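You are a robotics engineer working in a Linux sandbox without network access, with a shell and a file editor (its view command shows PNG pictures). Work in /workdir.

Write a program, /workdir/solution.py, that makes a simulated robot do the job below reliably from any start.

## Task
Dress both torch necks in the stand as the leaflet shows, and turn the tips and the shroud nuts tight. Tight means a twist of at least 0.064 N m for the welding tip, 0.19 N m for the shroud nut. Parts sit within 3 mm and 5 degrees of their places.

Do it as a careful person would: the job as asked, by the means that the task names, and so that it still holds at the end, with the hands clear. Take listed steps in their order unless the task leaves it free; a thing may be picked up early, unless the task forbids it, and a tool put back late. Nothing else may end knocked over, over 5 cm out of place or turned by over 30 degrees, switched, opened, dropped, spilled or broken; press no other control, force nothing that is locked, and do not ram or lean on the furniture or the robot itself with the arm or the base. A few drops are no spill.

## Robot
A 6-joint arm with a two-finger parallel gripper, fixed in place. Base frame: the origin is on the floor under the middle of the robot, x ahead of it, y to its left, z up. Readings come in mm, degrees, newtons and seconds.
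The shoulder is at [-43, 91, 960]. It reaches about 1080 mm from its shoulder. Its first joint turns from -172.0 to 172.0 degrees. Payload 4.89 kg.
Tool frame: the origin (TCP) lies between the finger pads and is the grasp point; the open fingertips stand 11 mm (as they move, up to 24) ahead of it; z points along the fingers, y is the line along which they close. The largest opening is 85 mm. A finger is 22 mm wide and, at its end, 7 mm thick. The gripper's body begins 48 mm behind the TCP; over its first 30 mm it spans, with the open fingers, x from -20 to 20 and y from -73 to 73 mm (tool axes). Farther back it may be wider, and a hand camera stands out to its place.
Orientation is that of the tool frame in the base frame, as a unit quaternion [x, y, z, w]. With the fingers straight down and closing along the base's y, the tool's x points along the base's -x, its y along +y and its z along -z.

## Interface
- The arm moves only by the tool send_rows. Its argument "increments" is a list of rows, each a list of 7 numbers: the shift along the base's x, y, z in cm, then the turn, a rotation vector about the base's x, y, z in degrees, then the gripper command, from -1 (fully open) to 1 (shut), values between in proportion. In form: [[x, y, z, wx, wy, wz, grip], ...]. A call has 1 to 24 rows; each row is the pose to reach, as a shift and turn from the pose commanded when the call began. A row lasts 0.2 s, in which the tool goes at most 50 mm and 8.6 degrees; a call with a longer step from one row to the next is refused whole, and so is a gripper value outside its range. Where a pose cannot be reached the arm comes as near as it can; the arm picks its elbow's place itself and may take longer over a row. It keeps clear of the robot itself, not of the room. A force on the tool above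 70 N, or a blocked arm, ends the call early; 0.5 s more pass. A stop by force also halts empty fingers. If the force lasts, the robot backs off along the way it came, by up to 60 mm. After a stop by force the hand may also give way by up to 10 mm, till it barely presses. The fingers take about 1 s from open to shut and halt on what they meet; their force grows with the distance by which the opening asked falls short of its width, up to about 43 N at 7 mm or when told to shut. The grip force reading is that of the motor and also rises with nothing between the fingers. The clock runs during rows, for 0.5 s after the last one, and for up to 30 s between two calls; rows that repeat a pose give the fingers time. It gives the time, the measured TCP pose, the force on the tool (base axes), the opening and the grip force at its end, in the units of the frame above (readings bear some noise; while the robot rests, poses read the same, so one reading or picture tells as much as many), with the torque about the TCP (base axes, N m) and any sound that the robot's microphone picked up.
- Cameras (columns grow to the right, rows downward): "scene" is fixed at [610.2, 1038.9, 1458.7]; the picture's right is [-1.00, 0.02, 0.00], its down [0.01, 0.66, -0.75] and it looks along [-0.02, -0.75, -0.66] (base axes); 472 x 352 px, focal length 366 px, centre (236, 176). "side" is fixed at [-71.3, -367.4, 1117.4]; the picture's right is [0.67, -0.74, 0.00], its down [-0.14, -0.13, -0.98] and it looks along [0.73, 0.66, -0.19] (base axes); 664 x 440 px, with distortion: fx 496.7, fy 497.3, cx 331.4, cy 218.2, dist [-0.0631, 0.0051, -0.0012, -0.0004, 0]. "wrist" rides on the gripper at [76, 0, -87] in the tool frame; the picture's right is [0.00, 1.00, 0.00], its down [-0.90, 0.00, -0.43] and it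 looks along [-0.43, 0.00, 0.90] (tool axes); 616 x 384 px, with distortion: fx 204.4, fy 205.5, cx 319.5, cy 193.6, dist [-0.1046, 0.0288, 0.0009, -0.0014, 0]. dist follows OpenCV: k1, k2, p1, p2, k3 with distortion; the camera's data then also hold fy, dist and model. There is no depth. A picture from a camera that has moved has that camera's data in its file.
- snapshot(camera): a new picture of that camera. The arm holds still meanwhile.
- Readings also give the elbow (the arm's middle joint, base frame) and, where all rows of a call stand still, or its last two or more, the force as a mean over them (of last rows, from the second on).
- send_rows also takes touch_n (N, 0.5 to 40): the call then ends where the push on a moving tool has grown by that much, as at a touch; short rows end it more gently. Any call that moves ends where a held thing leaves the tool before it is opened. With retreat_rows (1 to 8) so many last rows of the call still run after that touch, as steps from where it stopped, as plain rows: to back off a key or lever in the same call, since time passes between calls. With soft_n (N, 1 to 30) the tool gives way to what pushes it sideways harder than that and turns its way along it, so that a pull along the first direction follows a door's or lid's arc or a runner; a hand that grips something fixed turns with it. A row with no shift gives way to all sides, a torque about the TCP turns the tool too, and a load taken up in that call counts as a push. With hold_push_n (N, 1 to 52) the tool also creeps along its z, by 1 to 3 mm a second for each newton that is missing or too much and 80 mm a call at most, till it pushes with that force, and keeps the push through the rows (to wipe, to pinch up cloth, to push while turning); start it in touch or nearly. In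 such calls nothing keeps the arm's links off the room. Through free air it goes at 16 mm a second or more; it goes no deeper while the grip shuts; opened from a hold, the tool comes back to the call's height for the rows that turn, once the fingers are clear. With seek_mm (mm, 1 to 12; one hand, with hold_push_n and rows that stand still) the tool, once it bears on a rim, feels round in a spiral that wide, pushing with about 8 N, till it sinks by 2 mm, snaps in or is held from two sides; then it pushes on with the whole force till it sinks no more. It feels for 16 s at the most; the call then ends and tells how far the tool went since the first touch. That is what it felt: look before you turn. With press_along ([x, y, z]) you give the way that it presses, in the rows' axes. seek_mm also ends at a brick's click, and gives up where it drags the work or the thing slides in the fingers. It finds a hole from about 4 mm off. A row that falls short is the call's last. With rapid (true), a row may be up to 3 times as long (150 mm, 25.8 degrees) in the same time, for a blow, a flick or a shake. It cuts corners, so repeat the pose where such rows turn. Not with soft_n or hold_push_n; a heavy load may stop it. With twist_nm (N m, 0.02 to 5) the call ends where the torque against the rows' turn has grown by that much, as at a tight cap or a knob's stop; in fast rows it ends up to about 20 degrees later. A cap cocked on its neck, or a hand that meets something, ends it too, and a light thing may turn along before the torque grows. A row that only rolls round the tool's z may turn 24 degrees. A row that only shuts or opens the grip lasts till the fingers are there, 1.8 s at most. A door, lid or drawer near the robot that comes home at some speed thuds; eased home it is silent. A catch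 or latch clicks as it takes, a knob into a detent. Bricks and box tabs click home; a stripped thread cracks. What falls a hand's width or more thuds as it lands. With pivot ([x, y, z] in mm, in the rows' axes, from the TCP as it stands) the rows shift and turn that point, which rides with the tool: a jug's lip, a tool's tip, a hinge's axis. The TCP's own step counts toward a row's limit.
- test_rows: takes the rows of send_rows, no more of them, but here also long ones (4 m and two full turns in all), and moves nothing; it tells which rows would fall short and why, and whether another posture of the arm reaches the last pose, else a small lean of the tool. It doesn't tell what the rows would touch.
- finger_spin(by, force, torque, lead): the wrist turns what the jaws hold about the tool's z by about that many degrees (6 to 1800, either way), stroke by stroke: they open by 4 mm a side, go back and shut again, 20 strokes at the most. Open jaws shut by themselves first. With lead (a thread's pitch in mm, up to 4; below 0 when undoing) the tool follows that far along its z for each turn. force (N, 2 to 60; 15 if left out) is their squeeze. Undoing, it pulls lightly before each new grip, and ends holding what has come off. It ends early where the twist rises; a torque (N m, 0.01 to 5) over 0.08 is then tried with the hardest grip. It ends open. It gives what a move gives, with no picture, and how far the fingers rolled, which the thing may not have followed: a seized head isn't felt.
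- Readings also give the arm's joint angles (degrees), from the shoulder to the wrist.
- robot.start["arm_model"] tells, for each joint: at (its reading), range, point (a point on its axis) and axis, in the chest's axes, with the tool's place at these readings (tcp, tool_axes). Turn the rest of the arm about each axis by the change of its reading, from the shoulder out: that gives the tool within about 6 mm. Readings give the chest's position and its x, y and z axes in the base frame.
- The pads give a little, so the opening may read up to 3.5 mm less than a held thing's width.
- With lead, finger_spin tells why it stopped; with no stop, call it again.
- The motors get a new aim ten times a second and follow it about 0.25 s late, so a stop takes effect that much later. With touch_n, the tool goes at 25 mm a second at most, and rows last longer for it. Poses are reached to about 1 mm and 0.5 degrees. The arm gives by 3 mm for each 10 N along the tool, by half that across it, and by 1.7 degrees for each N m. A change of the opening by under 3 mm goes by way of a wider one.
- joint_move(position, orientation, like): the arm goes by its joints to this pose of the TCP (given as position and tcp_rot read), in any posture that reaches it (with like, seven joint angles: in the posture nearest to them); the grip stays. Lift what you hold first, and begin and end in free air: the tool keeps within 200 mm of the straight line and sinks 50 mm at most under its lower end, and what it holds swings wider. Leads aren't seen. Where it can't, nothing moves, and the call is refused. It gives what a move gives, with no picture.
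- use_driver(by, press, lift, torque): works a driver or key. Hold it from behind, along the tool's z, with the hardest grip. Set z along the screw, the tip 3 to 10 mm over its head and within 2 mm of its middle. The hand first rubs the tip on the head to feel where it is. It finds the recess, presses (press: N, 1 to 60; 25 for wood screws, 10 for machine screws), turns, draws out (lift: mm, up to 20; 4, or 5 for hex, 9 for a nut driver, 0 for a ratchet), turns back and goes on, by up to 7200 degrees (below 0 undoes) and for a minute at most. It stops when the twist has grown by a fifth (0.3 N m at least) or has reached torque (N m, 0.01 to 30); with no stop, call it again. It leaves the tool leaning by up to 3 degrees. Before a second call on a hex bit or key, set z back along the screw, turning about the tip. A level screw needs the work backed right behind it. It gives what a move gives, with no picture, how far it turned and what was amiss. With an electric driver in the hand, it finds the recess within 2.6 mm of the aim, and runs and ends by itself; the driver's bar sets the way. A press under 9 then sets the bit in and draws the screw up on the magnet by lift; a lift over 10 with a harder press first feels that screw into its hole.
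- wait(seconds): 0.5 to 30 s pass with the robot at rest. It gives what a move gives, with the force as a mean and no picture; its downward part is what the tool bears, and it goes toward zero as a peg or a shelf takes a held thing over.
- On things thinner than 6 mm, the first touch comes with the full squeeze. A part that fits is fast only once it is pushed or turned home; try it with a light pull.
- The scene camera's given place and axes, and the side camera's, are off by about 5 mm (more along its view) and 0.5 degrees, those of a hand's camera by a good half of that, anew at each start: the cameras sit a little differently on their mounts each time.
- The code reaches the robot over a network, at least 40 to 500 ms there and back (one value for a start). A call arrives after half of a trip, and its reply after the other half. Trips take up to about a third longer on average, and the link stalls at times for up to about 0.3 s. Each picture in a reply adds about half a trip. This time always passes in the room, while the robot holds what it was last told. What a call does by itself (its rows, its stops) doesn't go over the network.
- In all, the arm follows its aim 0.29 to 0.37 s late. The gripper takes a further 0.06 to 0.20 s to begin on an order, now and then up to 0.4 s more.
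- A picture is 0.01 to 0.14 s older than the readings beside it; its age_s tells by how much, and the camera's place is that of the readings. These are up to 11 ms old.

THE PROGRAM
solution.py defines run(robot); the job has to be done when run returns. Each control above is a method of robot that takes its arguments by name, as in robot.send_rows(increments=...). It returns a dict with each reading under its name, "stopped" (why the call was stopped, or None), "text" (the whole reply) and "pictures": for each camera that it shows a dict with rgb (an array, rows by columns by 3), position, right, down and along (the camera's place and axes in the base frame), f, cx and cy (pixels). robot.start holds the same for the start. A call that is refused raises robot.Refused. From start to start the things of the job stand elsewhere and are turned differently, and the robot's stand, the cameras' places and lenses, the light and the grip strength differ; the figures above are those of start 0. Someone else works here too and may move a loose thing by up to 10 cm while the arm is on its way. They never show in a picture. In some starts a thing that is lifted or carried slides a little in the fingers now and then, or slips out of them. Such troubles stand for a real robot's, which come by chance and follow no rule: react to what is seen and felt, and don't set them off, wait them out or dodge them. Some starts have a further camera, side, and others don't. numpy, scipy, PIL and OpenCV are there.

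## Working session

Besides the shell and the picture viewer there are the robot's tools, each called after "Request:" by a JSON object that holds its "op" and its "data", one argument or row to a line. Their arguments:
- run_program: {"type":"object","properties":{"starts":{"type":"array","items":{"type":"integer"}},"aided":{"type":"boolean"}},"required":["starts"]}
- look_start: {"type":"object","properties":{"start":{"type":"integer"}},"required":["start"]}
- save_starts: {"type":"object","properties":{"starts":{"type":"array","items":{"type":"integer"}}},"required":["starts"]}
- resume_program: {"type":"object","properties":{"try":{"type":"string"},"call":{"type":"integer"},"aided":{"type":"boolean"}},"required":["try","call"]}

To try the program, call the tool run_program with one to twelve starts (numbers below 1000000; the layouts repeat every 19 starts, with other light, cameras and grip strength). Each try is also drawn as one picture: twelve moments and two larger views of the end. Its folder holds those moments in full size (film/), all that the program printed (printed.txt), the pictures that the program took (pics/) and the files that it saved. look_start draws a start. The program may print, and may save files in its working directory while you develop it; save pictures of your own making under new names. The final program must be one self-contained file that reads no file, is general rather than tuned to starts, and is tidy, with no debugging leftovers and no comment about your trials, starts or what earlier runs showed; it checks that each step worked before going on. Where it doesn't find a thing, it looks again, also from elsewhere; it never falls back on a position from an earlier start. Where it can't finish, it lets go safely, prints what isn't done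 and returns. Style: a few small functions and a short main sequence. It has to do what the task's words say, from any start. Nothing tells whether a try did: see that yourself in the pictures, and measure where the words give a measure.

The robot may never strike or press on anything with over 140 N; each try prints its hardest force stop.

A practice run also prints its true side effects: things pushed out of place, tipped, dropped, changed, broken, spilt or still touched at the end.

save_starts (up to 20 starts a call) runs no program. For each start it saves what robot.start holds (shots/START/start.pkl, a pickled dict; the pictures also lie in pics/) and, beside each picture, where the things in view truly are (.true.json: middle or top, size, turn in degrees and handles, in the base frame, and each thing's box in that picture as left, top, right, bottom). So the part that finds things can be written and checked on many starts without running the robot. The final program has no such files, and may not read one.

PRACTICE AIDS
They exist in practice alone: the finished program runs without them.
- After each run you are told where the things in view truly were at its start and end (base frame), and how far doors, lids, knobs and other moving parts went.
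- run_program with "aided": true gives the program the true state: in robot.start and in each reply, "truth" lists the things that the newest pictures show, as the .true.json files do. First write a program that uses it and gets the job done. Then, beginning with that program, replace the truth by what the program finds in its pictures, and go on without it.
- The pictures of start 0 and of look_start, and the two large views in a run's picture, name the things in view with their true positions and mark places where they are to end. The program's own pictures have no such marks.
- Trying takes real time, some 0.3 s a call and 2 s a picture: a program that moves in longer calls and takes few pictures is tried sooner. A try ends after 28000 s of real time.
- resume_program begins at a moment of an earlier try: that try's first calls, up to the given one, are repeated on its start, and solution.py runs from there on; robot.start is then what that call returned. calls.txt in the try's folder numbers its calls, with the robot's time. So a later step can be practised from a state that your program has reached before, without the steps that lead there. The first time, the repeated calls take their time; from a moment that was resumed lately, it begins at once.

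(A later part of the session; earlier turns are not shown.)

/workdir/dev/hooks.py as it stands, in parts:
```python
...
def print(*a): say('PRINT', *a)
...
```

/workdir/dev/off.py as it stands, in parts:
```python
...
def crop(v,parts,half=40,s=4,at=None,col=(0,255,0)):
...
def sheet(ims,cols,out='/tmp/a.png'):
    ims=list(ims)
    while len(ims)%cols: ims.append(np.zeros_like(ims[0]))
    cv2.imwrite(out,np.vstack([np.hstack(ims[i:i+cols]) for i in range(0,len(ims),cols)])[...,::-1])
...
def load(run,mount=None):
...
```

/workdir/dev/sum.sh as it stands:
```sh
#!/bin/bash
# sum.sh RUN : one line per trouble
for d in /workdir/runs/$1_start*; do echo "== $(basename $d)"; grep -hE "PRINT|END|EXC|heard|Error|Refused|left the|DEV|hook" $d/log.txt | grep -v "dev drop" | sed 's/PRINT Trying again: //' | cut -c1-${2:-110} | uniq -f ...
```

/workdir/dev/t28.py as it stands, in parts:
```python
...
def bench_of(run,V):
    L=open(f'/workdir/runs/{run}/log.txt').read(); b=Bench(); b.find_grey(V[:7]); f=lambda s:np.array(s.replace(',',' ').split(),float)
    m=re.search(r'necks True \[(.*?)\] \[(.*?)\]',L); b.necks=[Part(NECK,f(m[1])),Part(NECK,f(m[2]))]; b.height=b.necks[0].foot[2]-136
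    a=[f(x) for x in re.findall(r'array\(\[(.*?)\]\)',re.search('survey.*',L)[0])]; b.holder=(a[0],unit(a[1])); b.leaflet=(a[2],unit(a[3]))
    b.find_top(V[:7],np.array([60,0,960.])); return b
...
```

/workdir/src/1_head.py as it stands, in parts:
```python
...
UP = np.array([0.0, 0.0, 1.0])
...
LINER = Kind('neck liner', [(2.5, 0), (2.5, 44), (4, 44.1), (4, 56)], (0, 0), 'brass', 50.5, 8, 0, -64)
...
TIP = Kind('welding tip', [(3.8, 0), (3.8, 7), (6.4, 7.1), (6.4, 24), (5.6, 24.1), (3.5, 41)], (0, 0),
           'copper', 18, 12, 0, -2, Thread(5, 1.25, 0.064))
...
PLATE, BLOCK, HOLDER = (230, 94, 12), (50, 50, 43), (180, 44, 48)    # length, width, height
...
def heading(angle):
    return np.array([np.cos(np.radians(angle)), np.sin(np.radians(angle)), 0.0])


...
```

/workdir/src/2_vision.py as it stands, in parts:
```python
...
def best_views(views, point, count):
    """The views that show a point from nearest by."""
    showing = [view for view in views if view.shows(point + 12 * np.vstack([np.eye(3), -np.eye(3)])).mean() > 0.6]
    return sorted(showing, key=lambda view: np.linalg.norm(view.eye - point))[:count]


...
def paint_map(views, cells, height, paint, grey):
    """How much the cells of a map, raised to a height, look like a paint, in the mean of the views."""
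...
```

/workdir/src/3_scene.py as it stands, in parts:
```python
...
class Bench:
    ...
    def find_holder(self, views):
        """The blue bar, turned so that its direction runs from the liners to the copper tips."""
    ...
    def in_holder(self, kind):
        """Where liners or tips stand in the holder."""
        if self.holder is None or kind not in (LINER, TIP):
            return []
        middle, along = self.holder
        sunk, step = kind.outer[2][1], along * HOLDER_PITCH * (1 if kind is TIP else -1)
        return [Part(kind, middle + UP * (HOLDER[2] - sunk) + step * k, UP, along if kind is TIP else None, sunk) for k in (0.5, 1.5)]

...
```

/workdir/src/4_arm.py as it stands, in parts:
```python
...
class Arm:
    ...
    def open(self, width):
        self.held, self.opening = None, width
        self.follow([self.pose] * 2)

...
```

Request:
{"op": "run_program", "data": {
  "starts": [40,45,64,65,66,67,68,69,70,72],
  "aided": true
}}

```text
start 40: the program ran to its end; ended at 1173 s after 492 calls; force stops 0; side effects: none; picture: runs/025_start40/film.png
truly, at the start (base frame, mm): insulator ring middle [502.0, 624.0, 747.0], turned 33.0 degrees; gas diffuser middle [823.0, 322.0, 750.0], turned 72.0 degrees; spatter guard middle [545.0, 354.0, 747.0], turned -63.0 degrees; gas shroud middle [630.0, 154.0, 776.0], turned 93.0 degrees; insulator ring middle [636.0, 569.0, 747.0], turned 140.0 degrees; gas diffuser middle [493.0, 379.0, 750.0], turned 27.0 degrees; spatter guard middle [792.0, 617.0, 747.0], turned 2.0 degrees; gas shroud middle [785.0, 43.0, 776.0], turned -113.0 degrees; welding tip middle [715.0, 94.0, 802.0], turned 2.0 degrees; shroud nut middle [771.0, 265.0, 748.0], turned -88.0 degrees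; welding tip middle [717.0, 49.0, 802.0], turned 2.0 degrees; shroud nut middle [527.0, 228.0, 748.0], turned -137.0 degrees
truly, at the end (base frame, mm): insulator ring middle [670.0, 290.0, 847.0], turned -1.0 degrees; gas diffuser middle [670.0, 410.0, 864.0], turned 84.0 degrees; spatter guard middle [670.0, 410.0, 881.0], turned -66.0 degrees; gas shroud middle [670.0, 410.0, 876.0], turned -24.0 degrees; insulator ring middle [670.0, 410.0, 847.0], turned 120.0 degrees; gas diffuser middle [670.0, 290.0, 864.0], turned 9.0 degrees; spatter guard middle [670.0, 290.0, 881.0], turned -16.0 degrees; gas shroud middle [670.0, 290.0, 876.0], turned 144.0 degrees; welding tip middle [670.0, 410.0, 890.0], turned 30.0 degrees; shroud nut middle [670.0, 410.0, 841.0], turned 132.0 degrees; welding tip middle [670.0, 290.0, 890.0], turned 30.0 degrees; shroud nut middle [670.0, 290.0, 841.0], turned 81.0 degrees; tip holder middle [714.0, 116.0, 764.0], turned -88.0 degrees; leaflet middle [967.0, 288.0, 873.0], turned -90.0 degrees

start 45: the program ran to its end; ended at 1248 s after 516 calls; force stops 0; side effects: none; picture: runs/025_start45/film.png
truly, at the start (base frame, mm): insulator ring middle [520.0, 612.0, 747.0], turned 175.0 degrees; gas diffuser middle [843.0, 330.0, 750.0], turned -107.0 degrees; spatter guard middle [702.0, 703.0, 747.0], turned -4.0 degrees; gas shroud middle [889.0, 245.0, 776.0], turned 6.0 degrees; insulator ring middle [555.0, 383.0, 747.0], turned -76.0 degrees; gas diffuser middle [903.0, 374.0, 750.0], turned -66.0 degrees; spatter guard middle [691.0, 467.0, 747.0], turned 59.0 degrees; gas shroud middle [771.0, 177.0, 776.0], turned 160.0 degrees; welding tip middle [808.0, 15.0, 802.0], turned -32.0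 degrees; shroud nut middle [504.0, 46.0, 748.0], turned 52.0 degrees; welding tip middle [785.0, -24.0, 802.0], turned -32.0 degrees; shroud nut middle [628.0, 316.0, 748.0], turned 100.0 degrees
truly, at the end (base frame, mm): insulator ring middle [770.0, 290.0, 847.0], turned 145.0 degrees; gas diffuser middle [770.0, 410.0, 864.0], turned -107.0 degrees; spatter guard middle [770.0, 290.0, 881.0], turned -35.0 degrees; gas shroud middle [770.0, 410.0, 876.0], turned -23.0 degrees; insulator ring middle [770.0, 410.0, 847.0], turned -76.0 degrees; gas diffuser middle [770.0, 290.0, 864.0], turned -65.0 degrees; spatter guard middle [770.0, 410.0, 881.0], turned 58.0 degrees; gas shroud middle [770.0, 290.0, 876.0], turned 175.0 degrees; welding tip middle [770.0, 410.0, 890.0], turned -12.0 degrees; shroud nut middle [770.0, 290.0, 841.0], turned -64.0 degrees; welding tip middle [770.0, 290.0, 890.0], turned 0.0 degrees; shroud nut middle [770.0, 410.0, 841.0], turned -47.0 degrees; leaflet middle [1060.0, 239.0, 873.0], turned -89.0 degrees; tip holder middle [820.0, 34.0, 764.0], turned -122.0 degrees

start 64: the program ran to its end; ended at 1307 s after 529 calls; force stops 0; side effects: none; picture: runs/025_start64/film.png
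truly, at the start (base frame, mm): insulator ring middle [520.0, 612.0, 747.0], turned 175.0 degrees; gas diffuser middle [843.0, 330.0, 750.0], turned -107.0 degrees; spatter guard middle [702.0, 703.0, 747.0], turned -4.0 degrees; gas shroud middle [889.0, 245.0, 776.0], turned 6.0 degrees; insulator ring middle [555.0, 383.0, 747.0], turned -76.0 degrees; gas diffuser middle [903.0, 374.0, 750.0], turned -66.0 degrees; spatter guard middle [691.0, 467.0, 747.0], turned 59.0 degrees; gas shroud middle [771.0, 177.0, 776.0], turned 160.0 degrees; welding tip middle [808.0, 15.0, 802.0], turned -32.0 degrees; shroud nut middle [504.0, 46.0, 748.0], turned 52.0 degrees; welding tip middle [785.0, -24.0, 802.0], turned -32.0 degrees; shroud nut middle [628.0, 316.0, 748.0], turned 100.0 degrees; tip holder middle [820.0, 34.0, 764.0], turned -122.0 degrees
truly, at the end (base frame, mm): insulator ring middle [770.0, 290.0, 847.0], turned 145.0 degrees; gas diffuser middle [770.0, 410.0, 864.0], turned -117.0 degrees; spatter guard middle [770.0, 290.0, 881.0], turned -35.0 degrees; gas shroud middle [770.0, 410.0, 876.0], turned -43.0 degrees; insulator ring middle [770.0, 410.0, 847.0], turned -76.0 degrees; gas diffuser middle [770.0, 290.0, 864.0], turned -65.0 degrees; spatter guard middle [770.0, 410.0, 881.0], turned 73.0 degrees; gas shroud middle [770.0, 290.0, 876.0], turned 134.0 degrees; welding tip middle [770.0, 410.0, 890.0], turned -15.0 degrees; shroud nut middle [770.0, 290.0, 841.0], turned -64.0 degrees; welding tip middle [770.0, 290.0, 890.0], turned 0.0 degrees; shroud nut middle [770.0, 410.0, 841.0], turned -42.0 degrees; leaflet middle [1060.0, 239.0, 873.0], turned -89.0 degrees; tip holder middle [820.0, 34.0, 764.0], turned -122.0 degrees

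start 65: the program ran to its end; ended at 1318 s after 521 calls; force stops 0; side effects: none; picture: runs/025_start65/film.png
truly, at the start (base frame, mm): neck liner middle [835.0, 9.0, 772.0], turned -104.0 degrees; insulator ring middle [875.0, 115.0, 747.0], turned -107.0 degrees; gas diffuser middle [902.0, 213.0, 750.0], turned 118.0 degrees; spatter guard middle [678.0, 298.0, 747.0], turned 84.0 degrees; gas shroud middle [956.0, -190.0, 776.0], turned 103.0 degrees; neck liner middle [825.0, -35.0, 772.0], turned -104.0 degrees; insulator ring middle [850.0, 268.0, 747.0], turned 10.0 degrees; gas diffuser middle [799.0, 379.0, 750.0], turned 19.0 degrees; spatter guard middle [724.0, 409.0, 747.0], turned 122.0 degrees; gas shroud middle [699.0, -119.0, 776.0], turned 77.0 degrees; welding tip middle [814.0, -78.0, 802.0], turned -14.0 degrees; shroud nut middle [685.0, 42.0, 748.0], turned -148.0 degrees; welding tip middle [804.0, -122.0, 802.0], turned -14.0 degrees; shroud nut middle [651.0, -58.0, 748.0], turned 161.0 degrees
truly, at the end (base frame, mm): neck liner middle [770.0, 260.0, 840.0], turned -91.0 degrees; insulator ring middle [770.0, 140.0, 847.0], turned -107.0 degrees; gas diffuser middle [770.0, 140.0, 864.0], turned 119.0 degrees; spatter guard middle [770.0, 140.0, 881.0], turned 81.0 degrees; gas shroud middle [770.0, 140.0, 876.0], turned 117.0 degrees; neck liner middle [770.0, 140.0, 840.0], turned -90.0 degrees; insulator ring middle [770.0, 260.0, 847.0], turned 11.0 degrees; gas diffuser middle [770.0, 260.0, 864.0], turned 5.0 degrees; spatter guard middle [770.0, 260.0, 881.0], turned 107.0 degrees; gas shroud middle [770.0, 260.0, 876.0], turned 104.0 degrees; welding tip middle [770.0, 260.0, 890.0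], turned 15.0 degrees; shroud nut middle [770.0, 260.0, 841.0], turned -49.0 degrees; welding tip middle [770.0, 140.0, 890.0], turned 0.0 degrees; shroud nut middle [770.0, 140.0, 841.0], turned 43.0 degrees; tip holder middle [820.0, -57.0, 764.0], turned -104.0 degrees; leaflet middle [1044.0, 262.0, 873.0], turned -86.0 degrees

start 66: the program ran to its end; ended at 1236 s after 480 calls; force stops 0; side effects: none; picture: runs/025_start66/film.png
truly, at the start (base frame, mm): insulator ring middle [904.0, 344.0, 747.0], turned -2.0 degrees; gas diffuser middle [894.0, 254.0, 750.0], turned 52.0 degrees; spatter guard middle [586.0, 279.0, 747.0], turned -35.0 degrees; gas shroud middle [683.0, -55.0, 776.0], turned 165.0 degrees; insulator ring middle [686.0, 330.0, 747.0], turned 172.0 degrees; gas diffuser middle [830.0, 459.0, 750.0], turned 159.0 degrees; spatter guard middle [664.0, 191.0, 747.0], turned 37.0 degrees; gas shroud middle [695.0, 38.0, 776.0], turned 27.0 degrees; welding tip middle [862.0, -44.0, 802.0], turned -13.0 degrees; shroud nut middle [672.0, 123.0, 748.0], turned -49.0 degrees; welding tip middle [852.0, -88.0, 802.0], turned -13.0 degrees; shroud nut middle [659.0, 265.0, 748.0], turned 143.0 degrees
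truly, at the end (base frame, mm): insulator ring middle [770.0, 190.0, 847.0], turned -16.0 degrees; gas diffuser middle [770.0, 310.0, 864.0], turned 53.0 degrees; spatter guard middle [770.0, 190.0, 881.0], turned -50.0 degrees; gas shroud middle [770.0, 190.0, 876.0], turned 68.0 degrees; insulator ring middle [770.0, 310.0, 847.0], turned 173.0 degrees; gas diffuser middle [770.0, 190.0, 864.0], turned 144.0 degrees; spatter guard middle [770.0, 310.0, 881.0], turned 53.0 degrees; gas shroud middle [770.0, 310.0, 876.0], turned -37.0 degrees; welding tip middle [770.0, 310.0, 890.0], turned 15.0 degrees; shroud nut middle [770.0, 190.0, 841.0], turned 166.0 degrees; welding tip middle [770.0, 190.0, 890.0], turned 15.0 degrees; shroud nut middle [770.0, 310.0, 841.0], turned 7.0 degrees; tip holder middle [867.0, -22.0, 764.0], turned -103.0 degrees; leaflet middle [1053.0, 288.0, 873.0], turned -92.0 degrees

start 67: the program ran to its end; ended at 1325 s after 589 calls; force stops 0; side effects: none; picture: runs/025_start67/film.png
truly, at the start (base frame, mm): neck liner middle [875.0, 215.0, 772.0], turned -81.0 degrees; insulator ring middle [774.0, 558.0, 747.0], turned 155.0 degrees; gas diffuser middle [665.0, 486.0, 750.0], turned 46.0 degrees; spatter guard middle [688.0, 655.0, 747.0], turned -8.0 degrees; gas shroud middle [824.0, -78.0, 776.0], turned 54.0 degrees; neck liner middle [882.0, 171.0, 772.0], turned -81.0 degrees; insulator ring middle [592.0, 533.0, 747.0], turned 51.0 degrees; gas diffuser middle [830.0, 549.0, 750.0], turned 142.0 degrees; spatter guard middle [648.0, 609.0, 747.0], turned 110.0 degrees; gas shroud middle [814.0, 1.0, 776.0], turned 160.0 degrees; welding tip middle [889.0, 126.0, 802.0], turned 9.0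 degrees; shroud nut middle [706.0, 126.0, 748.0], turned -123.0 degrees; welding tip middle [897.0, 82.0, 802.0], turned 9.0 degrees; shroud nut middle [607.0, 77.0, 748.0], turned 12.0 degrees; tip holder middle [886.0, 149.0, 764.0], turned -81.0 degrees
truly, at the end (base frame, mm): neck liner middle [770.0, 460.0, 840.0], turned -56.0 degrees; gas diffuser middle [770.0, 340.0, 864.0], turned 30.0 degrees; spatter guard middle [770.0, 340.0, 881.0], turned -45.0 degrees; gas shroud middle [770.0, 340.0, 876.0], turned -40.0 degrees; neck liner middle [770.0, 340.0, 840.0], turned -67.0 degrees; insulator ring middle [770.0, 340.0, 847.0], turned 36.0 degrees; gas diffuser middle [770.0, 460.0, 864.0], turned 142.0 degrees; spatter guard middle [770.0, 460.0, 881.0], turned 96.0 degrees; gas shroud middle [770.0, 460.0, 876.0], turned 109.0 degrees; welding tip middle [770.0, 460.0, 890.0], turned 30.0 degrees; shroud nut middle [770.0, 460.0, 841.0], turned -20.0 degrees; welding tip middle [770.0, 340.0, 890.0], turned 30.0 degrees; shroud nut middle [770.0, 340.0, 841.0], turned -118.0 degrees; tip holder middle [886.0, 149.0, 764.0], turned -81.0 degrees; leaflet middle [1036.0, 523.0, 873.0], turned -82.0 degrees

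start 68: the program ran to its end; ended at 1429 s after 514 calls; force stops 0; side effects: none; picture: runs/025_start68/film.png
truly, at the start (base frame, mm): neck liner middle [751.0, -419.0, 772.0], turned -113.0 degrees; insulator ring middle [1052.0, 40.0, 747.0], turned 54.0 degrees; gas diffuser middle [867.0, 59.0, 750.0], turned -21.0 degrees; spatter guard middle [788.0, -167.0, 747.0], turned -44.0 degrees; gas shroud middle [667.0, -399.0, 776.0], turned 137.0 degrees; neck liner middle [734.0, -460.0, 772.0], turned -113.0 degrees; insulator ring middle [913.0, -57.0, 747.0], turned 66.0 degrees; gas diffuser middle [739.0, -38.0, 750.0], turned -71.0 degrees; spatter guard middle [777.0, -116.0, 747.0], turned -121.0 degrees; gas shroud middle [608.0, -148.0, 776.0], turned 178.0 degrees; welding tip middle [716.0, -502.0, 802.0], turned -23.0 degrees; shroud nut middle [719.0, -647.0, 748.0], turned 99.0 degrees; welding tip middle [699.0, -543.0, 802.0], turned -23.0 degrees; shroud nut middle [525.0, -459.0, 748.0], turned 136.0 degrees; tip holder middle [725.0, -481.0, 764.0], turned -113.0 degrees
truly, at the end (base frame, mm): neck liner middle [905.0, -184.0, 840.0], turned -104.0 degrees; insulator ring middle [820.0, -268.0, 847.0], turned 24.0 degrees; gas diffuser middle [820.0, -268.0, 864.0], turned -51.0 degrees; spatter guard middle [905.0, -184.0, 881.0], turned -45.0 degrees; gas shroud middle [821.0, -269.0, 876.0], turned 70.0 degrees; neck liner middle [820.0, -269.0, 840.0], turned -105.0 degrees; insulator ring middle [905.0, -184.0, 847.0], turned 51.0 degrees; gas diffuser middle [905.0, -184.0, 864.0], turned -75.0 degrees; spatter guard middle [820.0, -268.0, 881.0], turned -137.0 degrees; gas shroud middle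 [905.0, -184.0, 876.0], turned 99.0 degrees; welding tip middle [905.0, -184.0, 890.0], turned 1.0 degrees; shroud nut middle [820.0, -269.0, 841.0], turned 134.0 degrees; welding tip middle [820.0, -269.0, 890.0], turned 0.0 degrees; shroud nut middle [905.0, -184.0, 841.0], turned 66.0 degrees; leaflet middle [1066.0, -336.0, 873.0], turned -131.0 degrees; tip holder middle [725.0, -481.0, 764.0], turned -113.0 degrees

start 69: the program ran to its end; ended at 1313 s after 535 calls; force stops 0; side effects: none; picture: runs/025_start69/film.png
truly, at the start (base frame, mm): neck liner middle [830.0, 186.0, 772.0], turned -108.0 degrees; insulator ring middle [591.0, 409.0, 747.0], turned 146.0 degrees; gas diffuser middle [862.0, 295.0, 750.0], turned 64.0 degrees; spatter guard middle [798.0, 364.0, 747.0], turned -101.0 degrees; gas shroud middle [584.0, 124.0, 776.0], turned 45.0 degrees; neck liner middle [816.0, 143.0, 772.0], turned -108.0 degrees; insulator ring middle [556.0, 477.0, 747.0], turned 59.0 degrees; gas diffuser middle [804.0, 646.0, 750.0], turned 43.0 degrees; spatter guard middle [649.0, 435.0, 747.0], turned 33.0 degrees; gas shroud middle [604.0, -46.0, 776.0], turned 138.0 degrees; welding tip middle [802.0, 100.0, 802.0], turned -18.0 degrees; shroud nut middle [697.0, 87.0, 748.0], turned -165.0 degrees; welding tip middle [788.0, 57.0, 802.0], turned -18.0 degrees; shroud nut middle [654.0, 286.0, 748.0], turned -12.0 degrees; tip holder middle [809.0, 122.0, 764.0], turned -108.0 degrees
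truly, at the end (base frame, mm): neck liner middle [720.0, 360.0, 840.0], turned -86.0 degrees; insulator ring middle [720.0, 360.0, 847.0], turned 130.0 degrees; gas diffuser middle [720.0, 360.0, 864.0], turned 65.0 degrees; spatter guard middle [720.0, 360.0, 881.0], turned -102.0 degrees; gas shroud middle [720.0, 360.0, 876.0], turned 19.0 degrees; neck liner middle [720.0, 240.0, 840.0], turned -91.0 degrees; insulator ring middle [720.0, 240.0, 847.0], turned 28.0 degrees; gas diffuser middle [720.0, 240.0, 864.0], turned 15.0 degrees; spatter guard middle [720.0, 240.0, 881.0], turned 19.0 degrees; gas shroud middle [720.0, 240.0, 876.0], turned 23.0 degrees; welding tip middle [720.0, 360.0, 890.0], turned 0.0 degrees; shroud nut middle [720.0, 240.0, 841.0], turned 73.0 degrees; welding tip middle [720.0, 240.0, 890.0], turned 0.0 degrees; shroud nut middle [720.0, 360.0, 841.0], turned -134.0 degrees; tip holder middle [809.0, 121.0, 764.0], turned -108.0 degrees; leaflet middle [997.0, 368.0, 873.0], turned -92.0 degrees

start 70: the program ran to its end; ended at 2417 s after 986 calls; force stops 0; side effects: none; picture: runs/025_start70/film.png
truly, at the start (base frame, mm): neck liner middle [662.0, 47.0, 772.0], turned -103.0 degrees; insulator ring middle [562.0, 100.0, 747.0], turned 105.0 degrees; gas diffuser middle [656.0, 498.0, 750.0], turned -21.0 degrees; spatter guard middle [509.0, 491.0, 747.0], turned -142.0 degrees; gas shroud middle [758.0, -116.0, 776.0], turned -131.0 degrees; neck liner middle [651.0, 3.0, 772.0], turned -103.0 degrees; insulator ring middle [754.0, 243.0, 747.0], turned 127.0 degrees; gas diffuser middle [612.0, 417.0, 750.0], turned -143.0 degrees; spatter guard middle [565.0, 558.0, 747.0], turned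 175.0 degrees; gas shroud middle [568.0, 274.0, 776.0], turned -157.0 degrees; welding tip middle [641.0, -41.0, 802.0], turned -13.0 degrees; shroud nut middle [766.0, 148.0, 748.0], turned 126.0 degrees; welding tip middle [631.0, -85.0, 802.0], turned -13.0 degrees; shroud nut middle [427.0, -17.0, 748.0], turned 19.0 degrees; tip holder middle [646.0, -19.0, 764.0], turned -103.0 degrees
truly, at the end (base frame, mm): neck liner middle [662.0, 47.0, 772.0], turned -103.0 degrees; insulator ring middle [562.0, 100.0, 747.0], turned 105.0 degrees; gas diffuser middle [656.0, 498.0, 750.0], turned -21.0 degrees; spatter guard middle [509.0, 491.0, 747.0], turned -142.0 degrees; gas shroud middle [758.0, -116.0, 776.0], turned -131.0 degrees; neck liner middle [651.0, 3.0, 772.0], turned -103.0 degrees; insulator ring middle [470.0, 180.0, 747.0], turned 126.0 degrees; gas diffuser middle [612.0, 417.0, 750.0], turned -143.0 degrees; spatter guard middle [565.0, 558.0, 747.0], turned 175.0 degrees; gas shroud middle [568.0, 274.0, 776.0], turned -157.0 degrees; welding tip middle [641.0, -41.0, 802.0], turned -13.0 degrees; shroud nut middle [766.0, 148.0, 748.0], turned 126.0 degrees; welding tip middle [631.0, -85.0, 802.0], turned -13.0 degrees; shroud nut middle [427.0, -17.0, 748.0], turned 19.0 degrees; leaflet middle [940.0, 242.0, 873.0], turned -87.0 degrees; tip holder middle [646.0, -19.0, 764.0], turned -103.0 degrees

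start 72: the program ran to its end; ended at 1292 s after 516 calls; force stops 0; side effects: none; picture: runs/025_start72/film.png
truly, at the start (base frame, mm): neck liner middle [759.0, 58.0, 772.0], turned -74.0 degrees; insulator ring middle [803.0, 419.0, 747.0], turned 28.0 degrees; gas diffuser middle [674.0, 460.0, 750.0], turned 165.0 degrees; spatter guard middle [804.0, 629.0, 747.0], turned 141.0 degrees; gas shroud middle [576.0, 265.0, 776.0], turned -15.0 degrees; insulator ring middle [624.0, 482.0, 747.0], turned 139.0 degrees; gas diffuser middle [576.0, 363.0, 750.0], turned 2.0 degrees; spatter guard middle [831.0, 271.0, 747.0], turned 130.0 degrees; gas shroud middle [862.0, -115.0, 776.0], turned -105.0 degrees; welding tip middle [784.0, -28.0, 802.0], turned 16.0 degrees; shroud nut middle [634.0, 182.0, 748.0], turned 37.0 degrees; welding tip middle [797.0, -71.0, 802.0], turned 16.0 degrees; shroud nut middle [831.0, 332.0, 748.0], turned -176.0 degrees
truly, at the end (base frame, mm): neck liner middle [720.0, 360.0, 840.0], turned -44.0 degrees; insulator ring middle [720.0, 360.0, 847.0], turned 30.0 degrees; gas diffuser middle [720.0, 360.0, 864.0], turned 150.0 degrees; spatter guard middle [720.0, 240.0, 881.0], turned 105.0 degrees; gas shroud middle [720.0, 360.0, 876.0], turned -167.0 degrees; insulator ring middle [720.0, 240.0, 847.0], turned 122.0 degrees; gas diffuser middle [720.0, 240.0, 864.0], turned -15.0 degrees; spatter guard middle [720.0, 360.0, 881.0], turned 144.0 degrees; gas shroud middle [720.0, 240.0, 876.0], turned 120.0 degrees; welding tip middle [720.0, 360.0, 890.0], turned 45.0 degrees; shroud nut middle [720.0, 240.0, 841.0], turned -89.0 degrees; welding tip middle [720.0, 240.0, 890.0],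 turned 45.0 degrees; shroud nut middle [720.0, 360.0, 841.0], turned 40.0 degrees; tip holder middle [778.0, -7.0, 764.0], turned -74.0 degrees; leaflet middle [994.0, 359.0, 873.0], turned -86.0 degrees
```

```bash
cd /workdir; dev/sum.sh 025; sed -n 1,45p runs/025_start70/log.txt | cut -c1-190
```

```text
== 025_start40
1171.6 PRINT Both necks are dressed, and their tips and nuts are tight.
1172.7 END real 1258
== 025_start45
1246.3 PRINT Both necks are dressed, and their tips and nuts are tight.
1247.6 END real 1282
== 025_start64
1305.5 PRINT Both necks are dressed, and their tips and nuts are tight.
1306.7 END real 1306
== 025_start65
 735.0 the fingers missed the spatter guard.
1316.8 PRINT Both necks are dressed, and their tips and nuts are tight.
1318.1 END real 1283
== 025_start66
1234.4 PRINT Both necks are dressed, and their tips and nuts are tight.
1235.6 END real 1261
== 025_start67
 730.5 the fingers missed the spatter guard.
1323.8 PRINT Both necks are dressed, and their tips and nuts are tight.
1325.0 END real 1387
== 025_start68
1427.0 PRINT Both necks are dressed, and their tips and nuts are tight.
1428.6 END real 1351
== 025_start69
1311.5 PRINT Both necks are dressed, and their tips and nuts are tight.
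1312.8 END real 1338
== 025_start70
 199.4 the neck liner is no longer where it was.
1222.7 no neck liner is at hand.
1811.0 the neck liner is no longer where it was.
2204.8 there is no room to grip the neck liner.
2409.4 PRINT Giving up: the neck liner could not be fitted. Not fitted: neck liner, neck liner, insulator ring
2417.1 END real 2243
== 025_start72
1290.1 PRINT Both necks are dressed, and their tips and nuts are tight.
1291.4 END real 1362
 104.6 necks True [669.95 310.32 876.03] [669.86 190.35 876.03] 119.97 mount [ -1.11  -1.89 -12.32  -0.06  -0.26  -0.4 ]
 136.5 search gas diffuser True [(0.56, [612.0, 417.0, 750.0], 1.0), (0.56, [612.0, 417.0, 750.0], 1.0), (0.55, [656.0, 499.0, 750.0], 1.0), (0.55, [656.0, 499.0, 750.0], 1.0)]
 163.9   belief 0.66 gas diffuser [612.2 417.2 750.7] ax [-0.01  0.01  1.  ] TRUE d=[0.2 0.2 0.7] tilt 0
 182.7   belief 0.66 gas diffuser [656.3 498.8 750.6] ax [-0.01  0.01  1.  ] TRUE d=[0.3 0.8 0.6] tilt 0
 182.7 survey: missing [] holder (array([651.91, -16.66, 740.03]), array([0.17, 0.98, 0.  ])) leaflet (array([840.91, 244.34, 740.03]), array([ 0.03, -1.  ,  0.  ]))
 182.7 ## neck liner real 193
 182.7  plan axis [ 0.  0. -1.] w 8 roll -118 -121
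 199.4   match 0.23 neck liner [639.8 -38.5 771.9] ax [0. 0. 1.] TRUE d=[-11.2 -41.5  -0.1] tilt 0
 199.4 PRINT Trying again: the neck liner is no longer where it was.
 218.4   on neck False
 241.8 search neck liner True [(0.37, [672.0, 282.0, 756.0], 0.0), (0.0, [681.0, -449.0, 744.0], 0.0), (0.0, [632.0, 24.0, 792.0], 0.0), (0.0, [727.0, -481.0, 744.0], 0.0)]
 280.3   belief 0.07 neck liner [666.  286.8 758.9] ax [-1.    0.   -0.01] TRUE d=[  4.  239.8 -13.1] tilt 0
 328.5 search neck liner True [(0.12, [252.0, -158.0, 768.0], 1.0), (0.01, [618.0, -62.0, 792.0], 0.0), (0.01, [580.0, -62.0, 744.0], 0.0), (0.0, [605.0, 49.0, 744.0], 0.0)]
 368.2   belief 0.00 neck liner [ 231.6 -124.7  746.5] ax [ 0.16 -0.96  0.24] TRUE d=[-419.4 -127.7  -25.5] tilt 0
 417.6 search neck liner True [(0.18, [712.0, 206.0, 756.0], 0.0), (0.1, [707.0, 283.0, 787.0], 0.0), (0.06, [519.0, -573.0, 744.0], 0.0), (0.02, [651.0, 3.0, 816.0], -1.0)]
 458.5   belief 0.00 neck liner [717.2 189.6 755.9] ax [ 0.04 -1.   -0.  ] TRUE d=[ 55.2 142.6 -16.1] tilt 0
 488.2   belief 0.00 neck liner [717.  279.4 754.8] ax [0.02 1.   0.01] TRUE d=[ 55.  232.4 -17.2] tilt 0
 488.2  plan axis [ 0.  0. -1.] w 8 roll 126 119
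 503.6   match 0.22 neck liner [633.6 -91.2 771.9] ax [0. 0. 1.] TRUE d=[-17.4 -94.2  -0.1] tilt 0
 503.6 PRINT Trying again: the neck liner is no longer where it was.
 517.2   on neck False
 541.8 search neck liner True [(0.36, [672.0, 280.0, 756.0], 0.0), (0.13, [456.0, -532.0, 744.0], 0.0), (0.04, [500.0, -563.0, 744.0], 0.0), (0.0, [676.0, 2.0, 792.0], 0.0)]
 583.9   belief 0.10 neck liner [666.5 287.8 757.6] ax [-1.    0.05 -0.08] TRUE d=[  4.5 240.8 -14.4] tilt 0
 620.7   belief 0.00 neck liner [ 516.9 -547.1  742.7] ax [-1.   -0.04  0.02] TRUE d=[-134.1 -550.1  -29.3] tilt 0
 670.1 search neck liner True [(0.36, [620.0, 198.0, 744.0], 0.0), (0.12, [255.0, -162.0, 768.0], 1.0), (0.01, [592.0, 272.0, 768.0], 1.0), (0.01, [583.0, -52.0, 744.0], 0.0)]
 717.3   belief 0.00 neck liner [622.7 165.5 750.3] ax [-0.02  0.99 -0.1 ] TRUE d=[-39.3 118.5 -21.7] tilt 0
 751.8   belief 0.00 neck liner [ 234.1 -127.   745.9] ax [-0.29  0.95 -0.08] TRUE d=[-416.9 -130.   -26.1] tilt 0
 795.8 search neck liner True [(0.22, [716.0, 305.0, 756.0], 0.0), (0.06, [521.0, -573.0, 744.0], 0.0), (0.04, [665.0, 334.0, 787.0], 0.0), (0.02, [440.0, -571.0, 744.0], 0.0)]
 835.8   belief 0.30 neck liner [716.8 297.9 752.7] ax [ 0.02  1.   -0.  ] TRUE d=[ 54.8 250.9 -19.3] tilt 0
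 835.8 add True neck liner [716.8 297.9 752.7] ax [ 0.02  1.   -0.  ] TRUE d=[ 54.8 250.9 -19.3] tilt 0
 835.8  plan NONE neck liner [716.8 297.9 752.7] ax [ 0.02  1.   -0.  ]
 835.8  plan axis [-0.  1.  0.] w 56 roll -11 31
 852.1   belief 0.00 neck liner [722.  307.5 752.7] ax [ 0.04  1.   -0.  ] TRUE d=[ 60.  260.5 -19.3] tilt 0
 852.1 PRINT Trying again: the neck liner is no longer where it was.
 866.6   on neck False
 885.9 search neck liner True [(0.18, [673.0, 297.0, 811.0], 1.0), (0.14, [628.0, -23.0, 744.0], 0.0), (0.13, [651.0, 3.0, 816.0], -1.0), (0.0, [996.0, 521.0, 744.0], 0.0)]
 915.7   belief 0.22 neck liner [683.6 307.9 810.9] ax [-0.03  0.01  1.  ] TRUE d=[ 21.6 260.9  38.9] tilt 0
 945.4   belief 0.01 neck liner [612.9 -72.7 750.8] ax [-0.16 -0.97 -0.19] TRUE d=[-38.1 -75.7 -21.2] tilt 0
1001.6 search neck liner True [(0.39, [619.0, 199.0, 744.0], 0.0), (0.18, [686.0, 277.0, 756.0], 0.0), (0.12, [251.0, -159.0, 768.0], 1.0), (0.01, [583.0, -52.0, 744.0], 0.0)]
1050.9   belief 0.00 neck liner [621.4 164.5 744.4] ax [-0.01  1.    0.02] TRUE d=[-40.6 117.5 -27.6] tilt 0
1081.4   belief 0.01 neck liner [647.4 305.  762.1] ax [ 0.16 -0.97 -0.2 ] TRUE d=[-14.6 258.   -9.9] tilt 0
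1124.3   belief 0.00 neck liner [ 231.1 -178.3  744.5] ax [0.15 0.96 0.23] TRUE d=[-419.9 -181.3  -27.5] tilt 0
1175.5 search neck liner True [(0.31, [710.0, 210.0, 756.0], 0.0), (0.31, [711.0, 211.0, 756.0], 0.0), (0.02, [651.0, 3.0, 816.0], -1.0), (0.02, [436.0, -571.0, 744.0], 0.0)]
1222.7   belief 0.00 neck liner [717.3 193.9 755.7] ax [ 0.04 -1.    0.07] TRUE d=[ 55.3 146.9 -16.3] tilt 0
1222.7 PRINT Trying again: no neck liner is at hand.
```

```bash
cd /workdir && cat > dev/t30.py <<'E'
exec(open('/workdir/dev/t28.py').read().split("if __name__")[0])
run=sys.argv[1]; V=load(run)[:16]; b=bench_of(run,V); vs=V[:7]; print(b.grey)
H=[t for v in V for t in v.d['truth'] if t['name']=='tip holder'][0]; print(H)
b.find_holder(vs); print(b.holder)
place,al=b.holder[0][:2],b.holder[1]
beyond = place + np.outer(np.arange(-80, 81), al[:2])[None]
for paint in ('copper','brass'):
    print(paint,paint_map(vs, beyond, b.height + HOLDER[2] + 17, paint, b.grey)[0][::4])
b.holder=(np.r_[H['centre'][:2],740.],heading(H['yaw']))
ims=[crop(v,b.in_holder(TIP)+b.in_holder(LINER),half=70,s=3,at=b.holder[0]+UP*48) for v in best_views(vs,b.holder[0],4)]
ims+=[crop(v,[],half=70,s=3,at=b.holder[0]+UP*48) for v in best_views(vs,b.holder[0],4)]
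sheet(ims,4)
E
OMP_NUM_THREADS=1 python3 dev/t30.py 025_start70; grep -h "necks True" runs/02*/log.txt | sed 's/.*mount//' | sort -k4 -n | awk '{print}' | tr '\n' ' '
```

```text
[162.05 152.75 149.91]
{'name': 'tip holder', 'centre': [646.0, -19.0, 764.0], 'size': [180.0, 44.0, 48.0], 'yaw': -103.0, 'tilt': 0, 'foot_top_z': [740.0, 788.0]}
(array([651.9 , -19.67, 740.03]), array([0.17, 0.98, 0.  ]))
copper [0. 0. 0. 0. 0. 0. 0. 0. 0. 0. 0. 0. 0. 0. 0. 0. 0. 0. 0. 0. 0. 0. 0. 0. 0. 0. 0. 0. 0. 0. 0. 0. 0. 0. 0. 0. 0. 0. 0. 0. 0.]
brass [0.   0.   0.   0.   0.   0.   0.   0.   0.   0.   0.   0.   0.   0.   0.   0.   0.   0.   0.   0.   0.   0.   0.   0.   0.   0.   0.   0.   0.   0.   0.   0.   0.
 0.   0.   0.   0.   0.03 0.03 0.   0.  ]
 [ -1.11  -1.89 -12.32  -0.06  -0.26  -0.4 ]  [ 1.02  0.83 -9.62  0.05 -0.14  0.07]  [ 1.68 -0.36 -7.71  0.01  0.06  0.24]  [ 1.72 -0.32 -7.69  0.02  0.07  0.27]  [ 1.52 -0.4  -7.68  0.02  0.05  0.26]  [ 1.7   0.12 -5.14  0.18 -0.45 -0.13]  [ 2.14  0.35 -5.09  0.14 -0.35 -0.16]  [ 2.04  0.27 -4.91  0.15 -0.38 -0.16]  [ 2.06  0.31 -4.85  0.13 -0.36 -0.13]  [ 0.54 -0.01 -4.63  0.03 -0.15  0.03]  [ 0.64 -0.03 -4.21  0.04 -0.13  0.06]  [ 0.41 -0.08 -4.2   0.05 -0.16  0.03]  [ 1.25  1.51 -3.9   0.12 -0.03 -0.09]  [ 1.4   1.15 -3.72  0.18  0.   -0.11]  [ 1.22  1.17 -3.65  0.18 -0.03 -0.11]  [ 1.4   1.06 -3.05  0.04 -0.09 -0.31]  [ 2.45  1.21 -2.07  0.09 -0.17  0.01]  [ 2.53  1.04 -0.35  0.42  0.1  -0.29]  [-0.98 -0.38 -0.68 -0.25 -0.53 -0.05]  [-0.82 -0.62 -0.83 -0.22 -0.51 -0.07]  [-0.57 -0.6  -0.54 -0.21 -0.46 -0.07]  [-1.72  1.59  0.6  -0.16  0.05 -0.18]  [-1.17  3.13  3.67 -0.13 -0.11 -0.42]  [-1.32  1.93 -4.99 -0.1  -0.18 -0.15]  [-2.34  0.3  -5.48 -0.1  -0.1  -0.  ]  [-0.5   1.31 -4.05 -0.09  0.08 -0.01]  [-1.23  1.91 -4.96 -0.09 -0.17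 -0.17]  [ 2.77  1.01 -0.08  0.39  0.14 -0.28]  [-1.4   1.84 -5.02 -0.05 -0.2  -0.16]  [-1.94  3.82 -4.25 -0.05  0.11 -0.16]  [-2.09  3.76 -4.26 -0.05  0.05 -0.15]  [-1.97  3.78 -4.36 -0.04  0.1  -0.15]  [-2.96 -0.14  0.07  0.01 -0.08  0.24]  [-0.24  3.97 -2.39  0.03 -0.11  0.23]  [-0.01 -0.56 -1.02  0.11 -0.2   0.2 ]  [0.7  1.61 1.59 0.2  0.13 0.43]  [0.63 1.57 1.17 0.21 0.11 0.42]  [-1.04  0.27 -2.06  0.32 -0.35  0.24]  [-1.99  0.22  2.75  0.33  0.11 -0.02]  [-0.93  0.21 -2.32  0.34 -0.34  0.19]  [ 1.32  1.1   2.02  0.25  0.08 -0.04]  [ 1.12  1.15  2.17  0.22  0.05 -0.09]  [ 1.23  1.14  2.28  0.21  0.07 -0.06]  [ 2.78 -1.62  3.09  0.17  0.1   0.12]  [ 0.9   0.72  3.5   0.66 -0.42  0.12] 
```

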